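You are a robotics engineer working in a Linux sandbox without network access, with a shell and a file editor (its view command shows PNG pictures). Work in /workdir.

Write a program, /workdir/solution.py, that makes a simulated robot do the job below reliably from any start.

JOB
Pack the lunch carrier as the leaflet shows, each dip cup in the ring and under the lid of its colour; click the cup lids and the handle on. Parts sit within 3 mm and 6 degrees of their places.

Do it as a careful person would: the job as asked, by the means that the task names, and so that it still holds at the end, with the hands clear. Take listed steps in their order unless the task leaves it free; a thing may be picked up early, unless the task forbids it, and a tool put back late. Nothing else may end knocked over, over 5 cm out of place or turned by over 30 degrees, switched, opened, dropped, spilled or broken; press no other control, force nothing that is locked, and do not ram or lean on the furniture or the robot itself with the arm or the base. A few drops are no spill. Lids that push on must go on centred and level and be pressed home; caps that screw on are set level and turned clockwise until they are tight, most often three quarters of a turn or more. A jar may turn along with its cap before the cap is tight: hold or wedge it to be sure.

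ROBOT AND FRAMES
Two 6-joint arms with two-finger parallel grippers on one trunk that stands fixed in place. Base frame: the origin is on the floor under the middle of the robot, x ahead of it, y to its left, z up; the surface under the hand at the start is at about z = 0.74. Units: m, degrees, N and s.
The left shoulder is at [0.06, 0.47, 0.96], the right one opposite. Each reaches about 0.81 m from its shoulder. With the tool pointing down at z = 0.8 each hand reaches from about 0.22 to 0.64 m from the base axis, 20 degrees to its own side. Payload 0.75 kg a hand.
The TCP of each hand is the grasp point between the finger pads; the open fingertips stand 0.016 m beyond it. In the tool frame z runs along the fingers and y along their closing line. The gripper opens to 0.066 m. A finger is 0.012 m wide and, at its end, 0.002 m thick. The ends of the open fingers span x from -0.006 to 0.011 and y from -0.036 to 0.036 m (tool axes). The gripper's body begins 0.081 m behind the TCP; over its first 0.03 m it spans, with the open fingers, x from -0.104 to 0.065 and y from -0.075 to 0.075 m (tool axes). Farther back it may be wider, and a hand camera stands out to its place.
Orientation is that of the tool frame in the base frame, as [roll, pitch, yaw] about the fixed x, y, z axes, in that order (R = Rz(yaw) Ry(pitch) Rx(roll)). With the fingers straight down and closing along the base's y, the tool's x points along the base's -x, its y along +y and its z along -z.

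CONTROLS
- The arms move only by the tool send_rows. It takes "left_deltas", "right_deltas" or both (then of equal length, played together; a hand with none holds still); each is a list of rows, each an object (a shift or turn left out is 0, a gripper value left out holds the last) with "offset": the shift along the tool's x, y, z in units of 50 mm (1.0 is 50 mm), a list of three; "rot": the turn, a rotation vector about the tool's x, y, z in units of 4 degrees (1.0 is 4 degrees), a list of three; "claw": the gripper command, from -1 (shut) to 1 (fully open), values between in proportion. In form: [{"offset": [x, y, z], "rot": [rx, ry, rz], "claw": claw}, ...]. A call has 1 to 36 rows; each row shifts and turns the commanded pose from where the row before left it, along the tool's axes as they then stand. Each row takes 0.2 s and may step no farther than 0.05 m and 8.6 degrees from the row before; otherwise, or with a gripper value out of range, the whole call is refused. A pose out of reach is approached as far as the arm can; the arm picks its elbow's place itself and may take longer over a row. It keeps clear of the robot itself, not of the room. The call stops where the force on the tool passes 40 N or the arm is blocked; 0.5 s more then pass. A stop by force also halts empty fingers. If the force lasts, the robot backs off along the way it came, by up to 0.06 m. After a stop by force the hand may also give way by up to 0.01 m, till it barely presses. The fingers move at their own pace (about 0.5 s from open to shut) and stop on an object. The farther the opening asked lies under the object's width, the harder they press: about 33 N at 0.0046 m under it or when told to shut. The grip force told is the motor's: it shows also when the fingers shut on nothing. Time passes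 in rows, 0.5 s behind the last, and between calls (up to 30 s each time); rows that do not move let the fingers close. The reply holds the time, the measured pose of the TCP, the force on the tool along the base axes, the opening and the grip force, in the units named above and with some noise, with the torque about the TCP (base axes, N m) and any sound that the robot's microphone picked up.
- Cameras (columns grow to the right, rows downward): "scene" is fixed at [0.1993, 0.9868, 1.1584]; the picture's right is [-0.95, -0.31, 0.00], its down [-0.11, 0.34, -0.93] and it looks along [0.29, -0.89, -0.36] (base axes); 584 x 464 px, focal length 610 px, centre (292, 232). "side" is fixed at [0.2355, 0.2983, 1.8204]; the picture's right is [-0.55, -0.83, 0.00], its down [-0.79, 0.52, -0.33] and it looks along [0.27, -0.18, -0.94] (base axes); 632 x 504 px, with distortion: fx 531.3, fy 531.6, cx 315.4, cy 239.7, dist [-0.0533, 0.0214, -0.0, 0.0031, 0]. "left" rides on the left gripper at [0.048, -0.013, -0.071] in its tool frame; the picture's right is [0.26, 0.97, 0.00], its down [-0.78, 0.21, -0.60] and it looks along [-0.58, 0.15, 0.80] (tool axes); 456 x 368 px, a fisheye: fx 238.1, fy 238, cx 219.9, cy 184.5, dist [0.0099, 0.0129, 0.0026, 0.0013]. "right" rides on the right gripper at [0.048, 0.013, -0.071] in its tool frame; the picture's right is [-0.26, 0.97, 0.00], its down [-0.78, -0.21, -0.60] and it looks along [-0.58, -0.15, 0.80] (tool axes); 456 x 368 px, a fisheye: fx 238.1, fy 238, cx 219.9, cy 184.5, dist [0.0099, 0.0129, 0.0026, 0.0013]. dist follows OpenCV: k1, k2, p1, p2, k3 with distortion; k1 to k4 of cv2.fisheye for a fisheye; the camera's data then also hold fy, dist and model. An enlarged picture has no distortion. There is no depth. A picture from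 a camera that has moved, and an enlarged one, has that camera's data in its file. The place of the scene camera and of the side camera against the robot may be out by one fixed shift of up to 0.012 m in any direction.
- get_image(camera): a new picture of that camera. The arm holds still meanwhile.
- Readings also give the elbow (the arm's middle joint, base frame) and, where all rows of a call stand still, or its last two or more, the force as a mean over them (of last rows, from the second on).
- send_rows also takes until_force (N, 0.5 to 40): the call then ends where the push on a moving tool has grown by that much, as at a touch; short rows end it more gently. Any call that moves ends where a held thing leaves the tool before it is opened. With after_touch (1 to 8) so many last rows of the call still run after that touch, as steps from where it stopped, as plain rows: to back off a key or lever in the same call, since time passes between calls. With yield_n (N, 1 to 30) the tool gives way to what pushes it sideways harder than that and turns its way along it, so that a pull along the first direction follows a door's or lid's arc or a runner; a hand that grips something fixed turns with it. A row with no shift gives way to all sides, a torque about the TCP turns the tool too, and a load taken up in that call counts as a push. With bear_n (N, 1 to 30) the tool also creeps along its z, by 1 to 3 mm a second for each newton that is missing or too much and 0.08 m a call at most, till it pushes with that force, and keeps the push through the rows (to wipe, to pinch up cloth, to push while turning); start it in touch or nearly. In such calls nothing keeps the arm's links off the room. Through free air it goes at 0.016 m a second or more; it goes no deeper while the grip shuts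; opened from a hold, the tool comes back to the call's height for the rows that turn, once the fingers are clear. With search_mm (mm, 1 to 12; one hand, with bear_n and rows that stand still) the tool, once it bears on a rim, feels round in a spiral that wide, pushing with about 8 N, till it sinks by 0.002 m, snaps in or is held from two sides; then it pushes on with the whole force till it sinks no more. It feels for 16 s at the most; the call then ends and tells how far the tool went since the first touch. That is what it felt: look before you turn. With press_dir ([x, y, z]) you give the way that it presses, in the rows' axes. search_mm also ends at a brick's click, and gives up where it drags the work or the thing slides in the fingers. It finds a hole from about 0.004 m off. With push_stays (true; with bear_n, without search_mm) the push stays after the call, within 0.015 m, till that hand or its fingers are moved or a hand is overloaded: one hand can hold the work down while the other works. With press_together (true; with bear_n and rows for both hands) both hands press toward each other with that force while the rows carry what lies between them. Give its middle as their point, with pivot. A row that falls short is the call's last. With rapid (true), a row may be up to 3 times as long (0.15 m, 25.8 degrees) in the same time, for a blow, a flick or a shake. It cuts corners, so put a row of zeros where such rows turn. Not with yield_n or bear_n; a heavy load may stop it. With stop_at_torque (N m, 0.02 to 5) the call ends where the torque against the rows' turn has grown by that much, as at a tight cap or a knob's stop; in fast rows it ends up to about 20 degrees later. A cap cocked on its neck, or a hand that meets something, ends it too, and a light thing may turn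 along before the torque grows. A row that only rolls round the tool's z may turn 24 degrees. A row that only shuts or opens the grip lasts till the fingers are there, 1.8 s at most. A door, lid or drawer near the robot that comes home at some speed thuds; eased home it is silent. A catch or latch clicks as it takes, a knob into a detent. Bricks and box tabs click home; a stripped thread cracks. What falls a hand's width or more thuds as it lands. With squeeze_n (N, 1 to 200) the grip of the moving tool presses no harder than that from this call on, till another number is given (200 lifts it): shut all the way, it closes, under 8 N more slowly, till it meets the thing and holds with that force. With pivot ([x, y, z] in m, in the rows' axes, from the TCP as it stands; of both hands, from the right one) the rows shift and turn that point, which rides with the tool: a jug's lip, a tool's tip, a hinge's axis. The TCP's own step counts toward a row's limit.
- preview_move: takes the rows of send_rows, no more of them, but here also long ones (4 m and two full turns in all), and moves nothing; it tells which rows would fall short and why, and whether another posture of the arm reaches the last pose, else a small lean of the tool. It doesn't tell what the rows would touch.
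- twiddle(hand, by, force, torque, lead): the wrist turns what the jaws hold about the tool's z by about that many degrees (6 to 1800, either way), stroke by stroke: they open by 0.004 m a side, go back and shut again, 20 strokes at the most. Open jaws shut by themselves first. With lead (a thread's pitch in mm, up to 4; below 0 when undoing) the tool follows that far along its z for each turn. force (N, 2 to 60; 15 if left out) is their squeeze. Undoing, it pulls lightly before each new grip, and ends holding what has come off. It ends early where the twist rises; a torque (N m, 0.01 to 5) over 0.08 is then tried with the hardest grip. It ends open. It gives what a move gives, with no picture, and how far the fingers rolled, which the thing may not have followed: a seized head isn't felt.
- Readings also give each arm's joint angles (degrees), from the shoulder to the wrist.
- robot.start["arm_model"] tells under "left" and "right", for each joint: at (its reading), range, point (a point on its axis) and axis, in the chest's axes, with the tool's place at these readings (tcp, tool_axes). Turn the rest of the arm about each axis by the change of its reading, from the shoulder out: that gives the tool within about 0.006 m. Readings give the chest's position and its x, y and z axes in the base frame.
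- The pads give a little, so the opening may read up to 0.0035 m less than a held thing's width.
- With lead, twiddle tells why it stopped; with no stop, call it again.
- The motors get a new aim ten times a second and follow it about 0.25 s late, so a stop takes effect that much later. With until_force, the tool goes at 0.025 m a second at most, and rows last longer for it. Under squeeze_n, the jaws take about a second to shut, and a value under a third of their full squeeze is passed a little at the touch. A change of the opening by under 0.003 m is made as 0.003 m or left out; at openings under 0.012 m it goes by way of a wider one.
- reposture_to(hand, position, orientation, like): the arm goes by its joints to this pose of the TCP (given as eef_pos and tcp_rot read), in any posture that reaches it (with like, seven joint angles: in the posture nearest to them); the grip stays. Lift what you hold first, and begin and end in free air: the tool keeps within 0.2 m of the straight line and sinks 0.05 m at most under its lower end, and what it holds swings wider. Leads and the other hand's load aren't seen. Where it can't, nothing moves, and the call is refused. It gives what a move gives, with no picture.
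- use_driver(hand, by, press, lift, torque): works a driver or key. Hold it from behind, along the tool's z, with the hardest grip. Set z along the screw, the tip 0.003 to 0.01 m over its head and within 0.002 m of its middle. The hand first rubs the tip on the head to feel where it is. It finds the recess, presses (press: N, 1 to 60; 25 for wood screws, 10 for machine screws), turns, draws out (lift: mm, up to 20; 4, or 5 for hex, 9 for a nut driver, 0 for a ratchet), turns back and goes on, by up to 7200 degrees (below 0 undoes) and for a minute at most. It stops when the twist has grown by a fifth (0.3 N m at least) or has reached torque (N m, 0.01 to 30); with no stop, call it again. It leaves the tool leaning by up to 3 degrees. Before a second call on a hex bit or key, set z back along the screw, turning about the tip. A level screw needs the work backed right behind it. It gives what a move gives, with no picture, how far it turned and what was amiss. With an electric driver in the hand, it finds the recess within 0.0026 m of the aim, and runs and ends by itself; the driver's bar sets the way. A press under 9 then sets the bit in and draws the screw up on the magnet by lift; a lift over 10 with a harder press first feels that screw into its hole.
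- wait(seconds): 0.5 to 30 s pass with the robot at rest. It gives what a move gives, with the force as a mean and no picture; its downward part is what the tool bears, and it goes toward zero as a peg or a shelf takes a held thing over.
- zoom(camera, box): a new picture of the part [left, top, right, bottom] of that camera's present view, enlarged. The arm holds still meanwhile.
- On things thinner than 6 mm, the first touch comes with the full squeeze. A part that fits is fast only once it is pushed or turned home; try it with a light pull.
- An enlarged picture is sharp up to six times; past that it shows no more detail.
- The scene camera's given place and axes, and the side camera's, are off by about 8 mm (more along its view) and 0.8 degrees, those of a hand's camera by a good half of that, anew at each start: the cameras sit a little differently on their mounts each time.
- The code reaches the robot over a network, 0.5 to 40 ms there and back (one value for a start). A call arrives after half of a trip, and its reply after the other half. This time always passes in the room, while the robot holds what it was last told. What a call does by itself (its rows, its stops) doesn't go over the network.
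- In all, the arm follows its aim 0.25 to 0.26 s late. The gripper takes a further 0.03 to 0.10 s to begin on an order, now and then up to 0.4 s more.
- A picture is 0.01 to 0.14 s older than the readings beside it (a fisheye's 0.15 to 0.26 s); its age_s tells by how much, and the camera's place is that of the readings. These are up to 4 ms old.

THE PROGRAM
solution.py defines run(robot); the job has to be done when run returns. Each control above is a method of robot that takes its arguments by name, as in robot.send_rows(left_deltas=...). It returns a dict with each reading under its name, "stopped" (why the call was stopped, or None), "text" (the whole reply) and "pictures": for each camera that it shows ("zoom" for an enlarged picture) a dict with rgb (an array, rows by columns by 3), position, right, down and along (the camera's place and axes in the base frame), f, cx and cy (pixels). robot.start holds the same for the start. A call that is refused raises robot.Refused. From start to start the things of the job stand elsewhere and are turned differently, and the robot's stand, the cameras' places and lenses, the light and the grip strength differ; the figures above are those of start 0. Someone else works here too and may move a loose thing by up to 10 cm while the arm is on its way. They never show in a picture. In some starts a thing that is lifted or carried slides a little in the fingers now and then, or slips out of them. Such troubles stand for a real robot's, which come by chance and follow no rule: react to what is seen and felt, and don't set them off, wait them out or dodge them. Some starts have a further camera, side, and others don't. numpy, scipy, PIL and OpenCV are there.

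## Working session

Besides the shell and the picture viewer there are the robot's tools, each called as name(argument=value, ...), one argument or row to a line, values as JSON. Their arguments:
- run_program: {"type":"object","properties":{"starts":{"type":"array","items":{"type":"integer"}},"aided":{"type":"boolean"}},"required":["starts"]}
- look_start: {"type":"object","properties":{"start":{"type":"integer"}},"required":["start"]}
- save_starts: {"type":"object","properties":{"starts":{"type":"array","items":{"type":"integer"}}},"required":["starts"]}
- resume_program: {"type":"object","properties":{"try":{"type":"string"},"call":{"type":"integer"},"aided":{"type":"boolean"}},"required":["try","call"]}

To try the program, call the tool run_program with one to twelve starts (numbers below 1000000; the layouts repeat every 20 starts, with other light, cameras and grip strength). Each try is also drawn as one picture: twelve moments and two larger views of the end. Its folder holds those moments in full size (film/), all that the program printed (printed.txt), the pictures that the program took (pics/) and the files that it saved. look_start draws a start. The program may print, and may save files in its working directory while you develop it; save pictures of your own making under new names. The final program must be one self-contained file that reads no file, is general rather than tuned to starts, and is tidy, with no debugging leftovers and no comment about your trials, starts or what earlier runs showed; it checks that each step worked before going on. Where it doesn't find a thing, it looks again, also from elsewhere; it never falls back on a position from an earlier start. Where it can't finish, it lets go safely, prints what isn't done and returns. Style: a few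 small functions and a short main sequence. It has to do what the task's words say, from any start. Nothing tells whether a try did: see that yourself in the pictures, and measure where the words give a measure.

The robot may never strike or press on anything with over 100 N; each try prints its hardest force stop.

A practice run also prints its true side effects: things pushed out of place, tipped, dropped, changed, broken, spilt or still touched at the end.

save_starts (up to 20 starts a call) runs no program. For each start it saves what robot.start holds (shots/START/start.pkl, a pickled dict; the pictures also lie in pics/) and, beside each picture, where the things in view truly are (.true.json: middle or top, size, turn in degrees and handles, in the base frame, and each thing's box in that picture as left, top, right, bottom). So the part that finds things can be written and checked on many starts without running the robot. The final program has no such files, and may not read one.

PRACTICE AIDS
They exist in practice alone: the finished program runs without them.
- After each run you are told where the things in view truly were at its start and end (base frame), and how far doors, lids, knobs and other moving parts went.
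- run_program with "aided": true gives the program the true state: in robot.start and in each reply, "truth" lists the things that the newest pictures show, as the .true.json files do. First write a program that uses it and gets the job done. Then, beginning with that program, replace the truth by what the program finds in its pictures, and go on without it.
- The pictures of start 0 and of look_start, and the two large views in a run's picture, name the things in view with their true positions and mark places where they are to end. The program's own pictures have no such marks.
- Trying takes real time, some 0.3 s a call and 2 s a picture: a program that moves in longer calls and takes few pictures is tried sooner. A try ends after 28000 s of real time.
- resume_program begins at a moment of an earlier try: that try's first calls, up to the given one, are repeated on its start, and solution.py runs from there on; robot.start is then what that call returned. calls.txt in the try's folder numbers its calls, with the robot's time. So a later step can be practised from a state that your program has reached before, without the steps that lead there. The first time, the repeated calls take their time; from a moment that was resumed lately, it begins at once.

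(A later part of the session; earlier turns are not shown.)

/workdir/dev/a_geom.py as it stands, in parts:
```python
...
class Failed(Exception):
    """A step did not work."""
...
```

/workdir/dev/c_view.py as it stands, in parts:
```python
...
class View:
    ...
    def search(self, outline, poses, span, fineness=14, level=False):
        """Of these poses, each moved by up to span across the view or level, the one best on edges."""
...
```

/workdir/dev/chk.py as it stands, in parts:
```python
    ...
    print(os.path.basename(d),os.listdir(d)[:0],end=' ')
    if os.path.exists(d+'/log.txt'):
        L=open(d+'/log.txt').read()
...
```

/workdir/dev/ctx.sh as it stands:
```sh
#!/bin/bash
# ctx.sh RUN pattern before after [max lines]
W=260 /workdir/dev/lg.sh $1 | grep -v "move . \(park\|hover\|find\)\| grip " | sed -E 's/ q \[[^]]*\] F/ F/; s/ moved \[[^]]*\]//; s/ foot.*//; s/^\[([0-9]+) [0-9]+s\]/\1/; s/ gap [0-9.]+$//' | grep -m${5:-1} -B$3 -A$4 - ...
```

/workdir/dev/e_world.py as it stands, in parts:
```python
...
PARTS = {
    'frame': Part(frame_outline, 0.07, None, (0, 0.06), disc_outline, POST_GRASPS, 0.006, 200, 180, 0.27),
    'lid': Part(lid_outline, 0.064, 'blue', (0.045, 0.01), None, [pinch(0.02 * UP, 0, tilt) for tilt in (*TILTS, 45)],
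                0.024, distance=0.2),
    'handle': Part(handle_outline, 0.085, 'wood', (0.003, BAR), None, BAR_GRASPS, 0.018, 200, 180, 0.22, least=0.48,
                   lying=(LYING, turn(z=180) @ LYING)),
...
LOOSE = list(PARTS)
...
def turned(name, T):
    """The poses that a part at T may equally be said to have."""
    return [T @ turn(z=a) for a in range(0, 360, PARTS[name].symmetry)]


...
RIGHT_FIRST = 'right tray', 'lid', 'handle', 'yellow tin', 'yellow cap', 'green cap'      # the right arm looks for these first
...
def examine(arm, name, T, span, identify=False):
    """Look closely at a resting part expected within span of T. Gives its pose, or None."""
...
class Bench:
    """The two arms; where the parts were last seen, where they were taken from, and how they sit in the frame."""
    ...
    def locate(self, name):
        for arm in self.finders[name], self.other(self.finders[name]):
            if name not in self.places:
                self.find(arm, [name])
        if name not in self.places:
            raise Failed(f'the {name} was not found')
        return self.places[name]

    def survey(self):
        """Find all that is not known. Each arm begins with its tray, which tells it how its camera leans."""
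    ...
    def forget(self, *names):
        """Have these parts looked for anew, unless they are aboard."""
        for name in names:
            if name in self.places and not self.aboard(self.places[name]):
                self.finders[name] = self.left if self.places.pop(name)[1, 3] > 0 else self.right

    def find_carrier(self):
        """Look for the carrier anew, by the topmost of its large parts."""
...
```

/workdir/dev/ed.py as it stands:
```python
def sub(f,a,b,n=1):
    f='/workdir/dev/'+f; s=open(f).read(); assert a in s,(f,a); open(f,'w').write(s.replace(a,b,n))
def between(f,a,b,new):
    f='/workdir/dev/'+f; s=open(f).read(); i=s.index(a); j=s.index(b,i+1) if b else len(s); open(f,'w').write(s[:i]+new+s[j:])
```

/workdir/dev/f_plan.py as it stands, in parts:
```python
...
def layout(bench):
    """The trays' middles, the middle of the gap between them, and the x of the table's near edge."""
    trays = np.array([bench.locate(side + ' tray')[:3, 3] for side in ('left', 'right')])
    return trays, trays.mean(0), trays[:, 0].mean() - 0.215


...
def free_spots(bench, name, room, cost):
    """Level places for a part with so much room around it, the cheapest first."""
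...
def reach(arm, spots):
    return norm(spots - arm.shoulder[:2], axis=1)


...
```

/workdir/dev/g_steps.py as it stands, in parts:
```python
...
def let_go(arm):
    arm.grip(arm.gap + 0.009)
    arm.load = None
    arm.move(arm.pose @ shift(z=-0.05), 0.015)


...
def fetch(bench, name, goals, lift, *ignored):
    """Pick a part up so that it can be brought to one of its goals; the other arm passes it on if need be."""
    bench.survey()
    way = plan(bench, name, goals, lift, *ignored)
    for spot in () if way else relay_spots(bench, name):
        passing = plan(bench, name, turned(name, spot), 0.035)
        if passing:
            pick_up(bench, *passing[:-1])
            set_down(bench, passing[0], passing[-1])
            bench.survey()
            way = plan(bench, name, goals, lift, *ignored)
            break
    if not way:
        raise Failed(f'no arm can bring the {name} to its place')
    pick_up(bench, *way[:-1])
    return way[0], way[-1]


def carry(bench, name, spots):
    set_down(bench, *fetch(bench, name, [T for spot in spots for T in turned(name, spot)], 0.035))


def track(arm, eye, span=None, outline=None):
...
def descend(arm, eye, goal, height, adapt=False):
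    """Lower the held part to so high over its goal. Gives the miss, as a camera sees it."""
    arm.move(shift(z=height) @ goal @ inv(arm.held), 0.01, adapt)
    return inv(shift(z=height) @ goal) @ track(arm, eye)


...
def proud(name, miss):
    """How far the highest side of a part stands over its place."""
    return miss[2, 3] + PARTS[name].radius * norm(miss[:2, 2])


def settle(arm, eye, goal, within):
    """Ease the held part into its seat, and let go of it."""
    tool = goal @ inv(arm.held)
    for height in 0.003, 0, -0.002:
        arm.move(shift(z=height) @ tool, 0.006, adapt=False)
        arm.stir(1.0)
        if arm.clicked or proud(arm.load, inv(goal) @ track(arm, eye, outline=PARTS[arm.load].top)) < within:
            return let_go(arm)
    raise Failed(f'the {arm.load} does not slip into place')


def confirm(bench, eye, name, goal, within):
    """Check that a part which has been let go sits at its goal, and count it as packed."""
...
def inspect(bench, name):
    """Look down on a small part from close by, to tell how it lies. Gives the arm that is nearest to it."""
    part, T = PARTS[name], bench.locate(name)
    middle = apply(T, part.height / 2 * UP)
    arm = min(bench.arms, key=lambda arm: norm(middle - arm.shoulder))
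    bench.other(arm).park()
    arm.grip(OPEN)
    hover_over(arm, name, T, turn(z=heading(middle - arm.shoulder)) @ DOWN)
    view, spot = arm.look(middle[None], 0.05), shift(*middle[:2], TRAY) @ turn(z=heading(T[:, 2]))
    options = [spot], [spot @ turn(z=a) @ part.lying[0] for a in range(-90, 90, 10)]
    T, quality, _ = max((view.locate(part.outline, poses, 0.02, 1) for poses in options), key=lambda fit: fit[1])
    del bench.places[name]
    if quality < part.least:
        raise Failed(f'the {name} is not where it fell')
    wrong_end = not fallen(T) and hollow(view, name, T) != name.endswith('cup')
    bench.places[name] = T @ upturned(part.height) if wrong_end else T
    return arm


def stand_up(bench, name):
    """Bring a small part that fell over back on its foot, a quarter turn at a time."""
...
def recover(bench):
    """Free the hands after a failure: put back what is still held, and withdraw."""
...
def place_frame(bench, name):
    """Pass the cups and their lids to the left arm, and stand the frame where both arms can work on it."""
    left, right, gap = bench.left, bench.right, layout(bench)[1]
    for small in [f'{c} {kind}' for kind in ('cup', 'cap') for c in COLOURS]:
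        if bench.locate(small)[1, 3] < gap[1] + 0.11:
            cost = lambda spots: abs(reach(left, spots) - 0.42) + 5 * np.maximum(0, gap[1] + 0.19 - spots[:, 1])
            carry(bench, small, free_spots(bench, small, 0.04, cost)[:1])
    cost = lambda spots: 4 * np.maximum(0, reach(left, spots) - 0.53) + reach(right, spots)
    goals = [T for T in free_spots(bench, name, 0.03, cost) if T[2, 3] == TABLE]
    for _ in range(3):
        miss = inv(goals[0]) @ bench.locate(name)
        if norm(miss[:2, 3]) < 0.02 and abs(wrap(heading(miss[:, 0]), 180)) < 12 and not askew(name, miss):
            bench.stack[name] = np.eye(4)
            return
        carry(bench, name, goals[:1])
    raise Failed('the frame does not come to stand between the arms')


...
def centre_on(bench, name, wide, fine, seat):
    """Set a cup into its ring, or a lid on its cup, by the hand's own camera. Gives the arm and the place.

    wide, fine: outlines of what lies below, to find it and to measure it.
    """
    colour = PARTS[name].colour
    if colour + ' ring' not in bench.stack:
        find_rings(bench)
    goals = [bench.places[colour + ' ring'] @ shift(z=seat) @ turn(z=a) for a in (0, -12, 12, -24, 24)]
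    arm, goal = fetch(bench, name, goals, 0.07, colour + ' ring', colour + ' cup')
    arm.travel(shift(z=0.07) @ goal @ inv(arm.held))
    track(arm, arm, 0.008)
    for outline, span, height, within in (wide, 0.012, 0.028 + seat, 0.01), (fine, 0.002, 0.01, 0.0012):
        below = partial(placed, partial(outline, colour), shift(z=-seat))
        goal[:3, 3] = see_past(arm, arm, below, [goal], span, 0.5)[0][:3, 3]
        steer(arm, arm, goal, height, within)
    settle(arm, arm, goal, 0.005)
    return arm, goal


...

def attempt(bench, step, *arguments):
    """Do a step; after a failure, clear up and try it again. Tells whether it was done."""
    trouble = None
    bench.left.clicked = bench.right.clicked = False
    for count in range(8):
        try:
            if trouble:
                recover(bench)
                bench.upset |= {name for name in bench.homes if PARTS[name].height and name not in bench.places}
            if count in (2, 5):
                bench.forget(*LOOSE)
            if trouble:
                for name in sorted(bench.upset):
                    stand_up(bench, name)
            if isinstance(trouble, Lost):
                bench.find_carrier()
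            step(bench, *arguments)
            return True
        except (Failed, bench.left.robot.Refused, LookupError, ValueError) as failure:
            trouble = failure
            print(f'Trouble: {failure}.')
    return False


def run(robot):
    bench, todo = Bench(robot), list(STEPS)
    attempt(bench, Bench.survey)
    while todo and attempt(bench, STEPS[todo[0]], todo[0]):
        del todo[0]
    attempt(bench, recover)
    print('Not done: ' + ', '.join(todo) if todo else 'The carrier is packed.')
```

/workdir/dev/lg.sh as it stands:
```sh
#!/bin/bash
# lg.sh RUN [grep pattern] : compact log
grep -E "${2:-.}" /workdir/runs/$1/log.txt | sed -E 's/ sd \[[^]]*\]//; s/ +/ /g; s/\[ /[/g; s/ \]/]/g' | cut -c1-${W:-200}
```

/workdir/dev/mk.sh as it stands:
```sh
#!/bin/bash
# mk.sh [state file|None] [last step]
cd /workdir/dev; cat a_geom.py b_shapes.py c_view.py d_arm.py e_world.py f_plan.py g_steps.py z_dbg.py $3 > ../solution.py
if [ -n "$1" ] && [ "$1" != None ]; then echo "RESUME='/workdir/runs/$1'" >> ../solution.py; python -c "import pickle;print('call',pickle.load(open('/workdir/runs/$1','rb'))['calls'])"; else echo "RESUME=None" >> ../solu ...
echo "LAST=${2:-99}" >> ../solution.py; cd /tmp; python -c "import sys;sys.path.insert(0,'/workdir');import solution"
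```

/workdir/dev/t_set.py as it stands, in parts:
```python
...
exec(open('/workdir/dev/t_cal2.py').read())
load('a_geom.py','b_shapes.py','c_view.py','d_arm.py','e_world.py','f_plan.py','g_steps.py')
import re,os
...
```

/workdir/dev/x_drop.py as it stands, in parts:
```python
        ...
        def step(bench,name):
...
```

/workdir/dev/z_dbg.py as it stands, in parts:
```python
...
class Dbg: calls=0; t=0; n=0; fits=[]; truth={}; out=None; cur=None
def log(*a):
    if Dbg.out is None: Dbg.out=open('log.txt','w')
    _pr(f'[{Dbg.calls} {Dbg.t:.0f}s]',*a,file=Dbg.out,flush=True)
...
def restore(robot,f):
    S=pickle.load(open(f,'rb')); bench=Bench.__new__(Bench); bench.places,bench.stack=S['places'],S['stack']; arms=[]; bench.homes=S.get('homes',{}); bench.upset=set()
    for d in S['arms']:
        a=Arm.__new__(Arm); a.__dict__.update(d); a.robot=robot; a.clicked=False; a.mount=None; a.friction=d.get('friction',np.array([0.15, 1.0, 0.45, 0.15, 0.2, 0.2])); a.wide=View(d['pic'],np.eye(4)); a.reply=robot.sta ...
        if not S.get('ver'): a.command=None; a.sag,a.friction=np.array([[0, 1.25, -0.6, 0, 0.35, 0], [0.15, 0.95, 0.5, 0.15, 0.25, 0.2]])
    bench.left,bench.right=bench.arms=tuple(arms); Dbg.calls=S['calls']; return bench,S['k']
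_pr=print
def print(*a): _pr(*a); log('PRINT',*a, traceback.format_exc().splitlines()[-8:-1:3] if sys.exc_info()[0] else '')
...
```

```bash
cd /workdir/dev; python - <<'E'
from ed import *
between('g_steps.py','def attempt(bench','def run(robot)','''def take_stock(bench, trouble, afresh):
    """After a failure: find what was lost, or everything afresh, and stand up what fell over."""
    bench.upset |= {name for name in bench.homes if PARTS[name].height and name not in bench.places}
    if isinstance(trouble, Lost):
        bench.find_carrier()
    if afresh:
        bench.forget(*LOOSE)
    for name in sorted(bench.upset):
        stand_up(bench, name)


def attempt(bench, step, *arguments):
    """Do a step; after a failure, clear up and try it again. Tells whether it was done."""
    trouble = None
    bench.left.clicked = bench.right.clicked = False
    for count in range(8):
        try:
            if trouble:
                recover(bench)
                take_stock(bench, trouble, afresh=count % 3 == 2)
            step(bench, *arguments)
            return True
        except (Failed, bench.left.robot.Refused, LookupError, ValueError) as failure:
            trouble = failure
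            print(f'Trouble: {failure}.')
    return False


''')
sub('g_steps.py',"    attempt(bench, Bench.survey)\n","")
sub('g_steps.py',"""        if bench.locate(small)[1, 3] < gap[1] + 0.11:
""","""        if bench.survey()[small][1, 3] < gap[1] + 0.11:
""")
sub('g_steps.py',"""    cost = lambda spots: 4 * np.maximum(0, reach(left, spots) - 0.53) + reach(right, spots)
""","""    bench.survey()
    cost = lambda spots: 4 * np.maximum(0, reach(left, spots) - 0.53) + reach(right, spots)
""")
sub('g_steps.py',"""    part, T = PARTS[name], bench.locate(name)
    middle =""","""    part, T = PARTS[name], bench.survey()[name]
    middle =""")
sub('g_steps.py',"""    left, right, gap = bench.left, bench.right, layout(bench)[1]
    for small""","""    bench.survey()
    left, right, gap = bench.left, bench.right, layout(bench)[1]
    for small""")
sub('g_steps.py',"""        if bench.survey()[small][1, 3] < gap[1] + 0.11:
            cost = lambda spots: abs(reach(left, spots) - 0.42) + 5 * np.maximum(0, gap[1] + 0.19 - spots[:, 1])
            carry(bench, small, free_spots(bench, small, 0.04, cost)[:1])
    bench.survey()
""","""        if bench.places[small][1, 3] < gap[1] + 0.11:
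            cost = lambda spots: abs(reach(left, spots) - 0.42) + 5 * np.maximum(0, gap[1] + 0.19 - spots[:, 1])
            carry(bench, small, free_spots(bench, small, 0.04, cost)[:1])
""")
sub('g_steps.py',"""    part, T = PARTS[name], bench.survey()[name]
    middle =""","""    bench.survey()
    part, T = PARTS[name], bench.places[name]
    middle =""")
sub('g_steps.py',"""for T in turned(name, spot)], 0.035))
""","""for T in turned(name, spot)], 0.035))
    bench.survey()
""")
sub('e_world.py',"""                self.finders[name] = self.left if self.places.pop(name)[1, 3] > 0 else self.right
""","""                self.finders[name] = self.left if self.places.pop(name)[1, 3] > 0 else self.right
                self.homes.pop(name, None)
""")
sub('z_dbg.py',"bench.upset=set()","bench.upset=set(); ")
sub('z_dbg.py',"Dbg.calls=S['calls']; return","bench.finders={n:bench.right if n in RIGHT_FIRST else bench.left for n in PARTS}; Dbg.calls=S['calls']; return")
E
cd /workdir; for f in runs/03[4-9]_*/log.txt runs/04[05]_*/log.txt; do grep -H -m2 -B1 -A1 "held thing left" $f | grep " move " | sed -E 's/ q \[.*//; s/runs\///; s/\/log.txt//' ; done
```

```text
034_start6-[328 544s]  move r pick_up to [ 292.9 -223.9  834.9] miss [-2.2 -0.8 -3.8] 1.2deg
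034_start6-[329 546s]  move r lower_on to [ 290.7 -224.7 1020. ] miss [  -0.4   -0.9 -100.9] 0.2deg
036_start14-[239 393s]  move l pick_up to [ 342.7 -108.9  825. ] miss [ -2.2   4.5 -18.1] 2.2deg
036_start14-[240 395s]  move l lower_on to [ 319.3  -62.6 1020. ] miss [  8.1 -11.6 -67.1] 0.4deg
038_start24-[165 280s]  move l set_down to [301.6  85.8 898.6] miss [-0.5 -1.6  1.2] 0.5deg
038_start24-[166 282s]  move l set_down to [301.6  85.8 878.6] miss [ 1.1 -2.5  4.3] 0.5deg
038_start34-[237 391s]  move l pick_up to [ 341.3 -110.4  825.4] miss [ 0.   0.8 -9.2] 0.6deg
039_start29-[508 797s]  move r lower_on to [ 553.6  -97.8 1020. ] miss [  1.   -0.6 -41.5] 0.6deg
040_start44-[973 1551s]  move r set_down to [ 378.4   50.2 1020. ] miss [  2.7  -5.5 -45.2] 4.6deg
040_start44-[974 1554s]  move r set_down to [ 437.6 -235.  1020. ] miss [-31.  150.7 -15.8] 34.0deg
040_start48-[270 448s]  move l pick_up to [571.  300.2 816.2] miss [-1.2  0.3 -6.1] 0.5deg
040_start49-[415 665s]  move l centre_on to [ 449.6  338.6 1020. ] miss [-1.3  0.9  1.6] 0.4deg
045_start52-[316 564s]  move l pick_up to [558.8 439.3 763.4] miss [ 5.8  7.4 10.3] 1.6deg
045_start53-[556 877s]  move r pick_up to [559.4 -96.3 810.2] miss [-1.  -2.4 -4.9] 0.6deg
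045_start56-[239 406s]  move r pick_up to [ 395.1 -182.5  830.9] miss [ 1.1  0.9 -1.9] 0.3deg
```

```bash
cd /workdir/dev; python - <<'E'
from ed import *
between('g_steps.py',"    seen = examine(arm, name, goal, 0.025)","def fetch",'''    seen = examine(arm, name, goal, 0.025)
    if seen is None:
        raise Failed(f'the {name} is not seen where it was set down')
    bench.places[name] = seen


''')
E
for r in 045_start56 045_start60; do ./ctx.sh $r "lid does not slip" 16 0 1; echo; done
```

```text
500 move l watch to [363.2 239.6 1005.1] miss [3. -1.9 1.9] 0.8deg F [-8.6 7.5 -2.8]
501 fit#135 track<watch lid q 0.71 [403. 71. 921.9] yaw 63.2 lean [0.1 0.4] | true [399. 67. 939.] yaw -57.0 tilt 1
502 fit#136 see_past<watch frame q 0.60 [400.8 69.8 739.7] yaw -177.8 lean [-0.2 -0.1] | true [397. 65. 824.] yaw -178.0 tilt 0
503 fit#137 track<watch lid q 0.70 [403.1 71.1 922.2] yaw 63.2 lean [0.2 0.4] | true [399. 67. 938.] yaw -57.0 tilt 1
504 move r descend to [395.6 61.2 957.] miss [0.6 -1. -1.5] 0.7deg F [12.2 17. -0.5]
505 fit#138 track<descend lid q 0.69 [402.5 68.6 915.9] yaw 61.8 lean [0.3 0.2] | true [399. 65. 933.] yaw -59.0 tilt 0
505 MISS lid h 33 [0.1 -1.4 0.8] [-0.3 0.2 -0.5]
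506 move r descend to [395.1 60.5 935.7] miss [0.3 -0.6 0.3] 0.4deg F [2. 4. 3.9]
507 fit#139 track<descend lid q 0.70 [401.5 68.4 897.2] yaw 62.1 lean [-0. 0.3] | true [398. 64. 913.] yaw -59.0 tilt 1
507 MISS lid h 14 [-0.5 -0.6 1.1] [-0.2 -0.1 -0.1]
508 move r lower_on to [395.3 60.7 923.9] miss [-1. 1. 0.2] 0.5deg F [0.5 3.1 2.9]
510 fit#140 track<lower_on lid q 0.69 [399.2 71.4 884.] yaw 62.4 lean [-2.7 -1.1] | true [396. 67. 900.] yaw -59.0 tilt 4
511 move r lower_on to [395.3 60.7 920.9] miss [-1.7 1.2 1.2] 0.4deg F [-2.5 -3. 4.6]
513 fit#141 track<lower_on lid q 0.69 [400. 71.6 883.9] yaw 64.9 lean [-2.7 -1.2] | true [397. 67. 900.] yaw -59.0 tilt 4
514 move r lower_on to [395.3 60.7 918.9] miss [-0.5 1.4 3.1] 0.3deg F [-4.2 -4.9 4.2]
516 fit#142 track<lower_on lid q 0.69 [400.8 72. 883.9] yaw 69.1 lean [-2.7 -1.2] | true [397. 67. 900.] yaw -59.0 tilt 4
516 PRINT Trouble: the lid does not slip into place. [' step(bench, *arguments)', ' settle(arm, eye, goal, 0.005)', " raise Failed(f'the {arm.load} do

497 move r descend to [402. 109.7 957.6] miss [-0.9 -1. -9.] 1.0deg F [12.7 19.8 -1.3]
498 fit#142 track<descend lid q 0.68 [407.7 115.7 908.9] yaw 61.0 lean [0.9 -0.5] | true [408. 114. 925.] yaw 49.0 tilt 0
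498 MISS lid h 33 [-1.3 0.1 -5.7] [-0. 1. -0.8]
499 move r descend to [401.6 109.1 935.1] miss [1.6 -1.9 4.5] 0.5deg F [2.7 5.2 4.2]
500 fit#143 track<descend lid q 0.69 [410.1 114.8 900.6] yaw 61.4 lean [-0.5 0.4] | true [410. 113. 917.] yaw 49.0 tilt 1
500 MISS lid h 14 [-1. -2.5 4.9] [-0.1 -0.6 -0.4]
501 move r steer to [403.2 107.2 953.6] miss [0.4 -1.3 -4.2] 0.6deg F [-0.9 -2.4 -9.3]
502 move r descend to [401.8 109.6 934.8] miss [0.6 -0.6 0.3] 0.3deg F [-1.2 -2.8 1.5]
503 fit#144 track<descend lid q 0.68 [409. 116.7 896.2] yaw 62.0 lean [0.2 -0.1] | true [409. 114. 912.] yaw 50.0 tilt 1
503 MISS lid h 14 [0.1 -0.6 0.5] [0. 0.2 0.2]
504 move r lower_on to [401.8 109.1 923.5] miss [0. -0.1 1.9] 0.4deg F [3.2 3.5 3.2]
506 fit#145 track<lower_on lid q 0.65 [405.1 120.6 885.1] yaw 61.5 lean [-2.3 -2.8] | true [406. 117. 900.] yaw 50.0 tilt 5
507 move r lower_on to [401.8 109.1 920.5] miss [-2.6 1.4 2.] 0.3deg F [-9.8 -13.1 -0.5]
509 fit#146 track<lower_on lid q 0.70 [407.2 120.2 884.4] yaw 61.7 lean [-3.2 -2.3] | true [408. 117. 900.] yaw 50.0 tilt 5
510 move r lower_on to [401.8 109.1 918.5] miss [-0.4 2.4 4.] 0.6deg F [6.1 10.4 3.8]
512 fit#147 track<lower_on lid q 0.65 [408. 120.7 884.6] yaw 61.6 lean [-5.3 -1.2] | true [408. 117. 900.] yaw 51.0 tilt 7
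512 PRINT Trouble: the lid does not slip into place. [' step(bench, *arguments)', ' settle(arm, eye, goal, 0.005)', " raise Failed(f'the {arm.load} do
```

```bash
cd /workdir; cat > /tmp/st.py <<'E'
import glob,re,collections,sys
R=collections.defaultdict(collections.Counter)
for d in sorted(sum([glob.glob(f'runs/{p}_*') for p in sys.argv[1:]],[])):
    n=0;cur=None
    for l in open(d+'/log.txt'):
        m=re.search(r'track<(lower_on|centre_on) (.*?) q',l)
        if 'MISS' in l: n=0; cur=l.split('MISS ')[1].split(' h ')[0].split()[-1]
        if re.search(r'move . (lower_on|centre_on)',l): n+=1
        if cur and 'move' in l and 'let_go' in l: R[cur][n]+=1; cur=None
        if cur and 'does not slip' in l: R[cur]['fail']+=1; cur=None
        m=re.search(r'Trouble: the (.*?) (does not sit well|is not seen at|was not heard|is caught)',l)
        if m: R[m[1].split()[-1]][m[2]]+=1
for k,v in R.items(): print(k,dict(v))
E
python /tmp/st.py 036 037 038 039 040 045; grep -h "CONFIRM lid" runs/039_*/log.txt runs/04[05]_*/log.txt | sed 's/.*proud//' | tr '\n' ' '; echo; grep -h -B3 "move . let_go" runs/039_*/log.txt runs/04[05]_*/log.txt | grep "track<lower_on lid" | sed -E 's/.*lean (\[[^]]*\]).*tilt ([0-9]+) foot (.*)/\1 \2 \3/' | tr '\n' ';'
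```

```text
tin {1: 153, 'fail': 1, 'is caught': 1, 0: 1}
cup {1: 150, 2: 2, 3: 1, 'fail': 3}
cap {1: 141, 3: 6, 2: 4, 'fail': 9, 0: 3, 'does not sit well': 1}
lid {1: 50, 'does not sit well': 1, 'fail': 4, 'is not seen at': 1, 2: 1}
handle {2: 11, 1: 34, 'fail': 2}
 0.3  0.5  0.5  0.7  0.7  0.0  0.9  0.1  0.6  1.0  0.9  0.4  0.2  2.5  0.4  0.3  0.2  0.6  1.3  0.8  0.4  0.5  0.5  -0.1  0.4  0.4  1.6  1.6  0.2 
[ 1.3 -0.2] 0 [0.882, 0.913];[ 0.1 -0.3] 0 [0.882, 0.913];[0.7 0.7] 0 [0.882, 0.913];[0.3 0.3] 0 [0.882, 0.913];[0.2 0.2] 1 [0.882, 0.915];[-0.5  0.2] 3 [0.88, 0.92];[1.3 1.1] 3 [0.88, 0.92];[-0.5  0.9] 0 [0.882, 0.913];[1.5 0.3] 0 [0.882, 0.913];[-0.3  0.2] 0 [0.882, 0.914];[ 0.5 -0.3] 0 [0.882, 0.913];[0.  0.2] 0 [0.882, 0.913];[0.3 0.8] 0 [0.882, 0.914];[0.9 0. ] 0 [0.882, 0.913];[ 7.4 -2.9] 12 [0.869, 0.936];[ 1.7 -0.5] 7 [0.873, 0.927];[-0.   0.4] 0 [0.882, 0.914];[0.4 0.4] 0 [0.882, 0.914];[1.6 0.1] 0 [0.882, 0.913];[-0.3 -0.3] 0 [0.882, 0.913];[-0.1 -0.4] 0 [0.882, 0.913];[0.2 0.5] 1 [0.882, 0.915];[0.5 0.1] 0 [0.882, 0.913];[0.5 0.3] 0 [0.882, 0.914];[1.2 0.2] 0 [0.882, 0.913];[0.4 0.1] 0 [0.882, 0.913];[ 0.5 -0. ] 0 [0.882, 0.913];[1.5 0.4] 0 [0.882, 0.913];[0.1 0.3] 0 [0.882, 0.914];[-5.3 -1.2] 7 [0.875, 0.926];[ 1.2 -0.4] 0 [0.882, 0.913];[0.3 0.4] 0 [0.882, 0.913];
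```

```bash
cd /workdir/dev; python - <<'E'
from ed import *
sub('g_steps.py',"""    settle(arm, eye, goal, 0.005)
    confirm(bench, eye, name""","""    if name == 'lid' and proud(name, descend(arm, eye, goal, 0)) < 0.003:
        let_go(arm)
    else:
        settle(arm, eye, goal)
    confirm(bench, eye, name""")
sub('g_steps.py',"settle(arm, arm, goal, 0.005)","settle(arm, arm, goal)")
sub('g_steps.py',"def settle(arm, eye, goal, within):","def settle(arm, eye, goal):")
sub('g_steps.py',"outline=PARTS[arm.load].top)) < within:","outline=PARTS[arm.load].top)) < 0.005:")
E
./mk.sh
```

```text
(no output)
```

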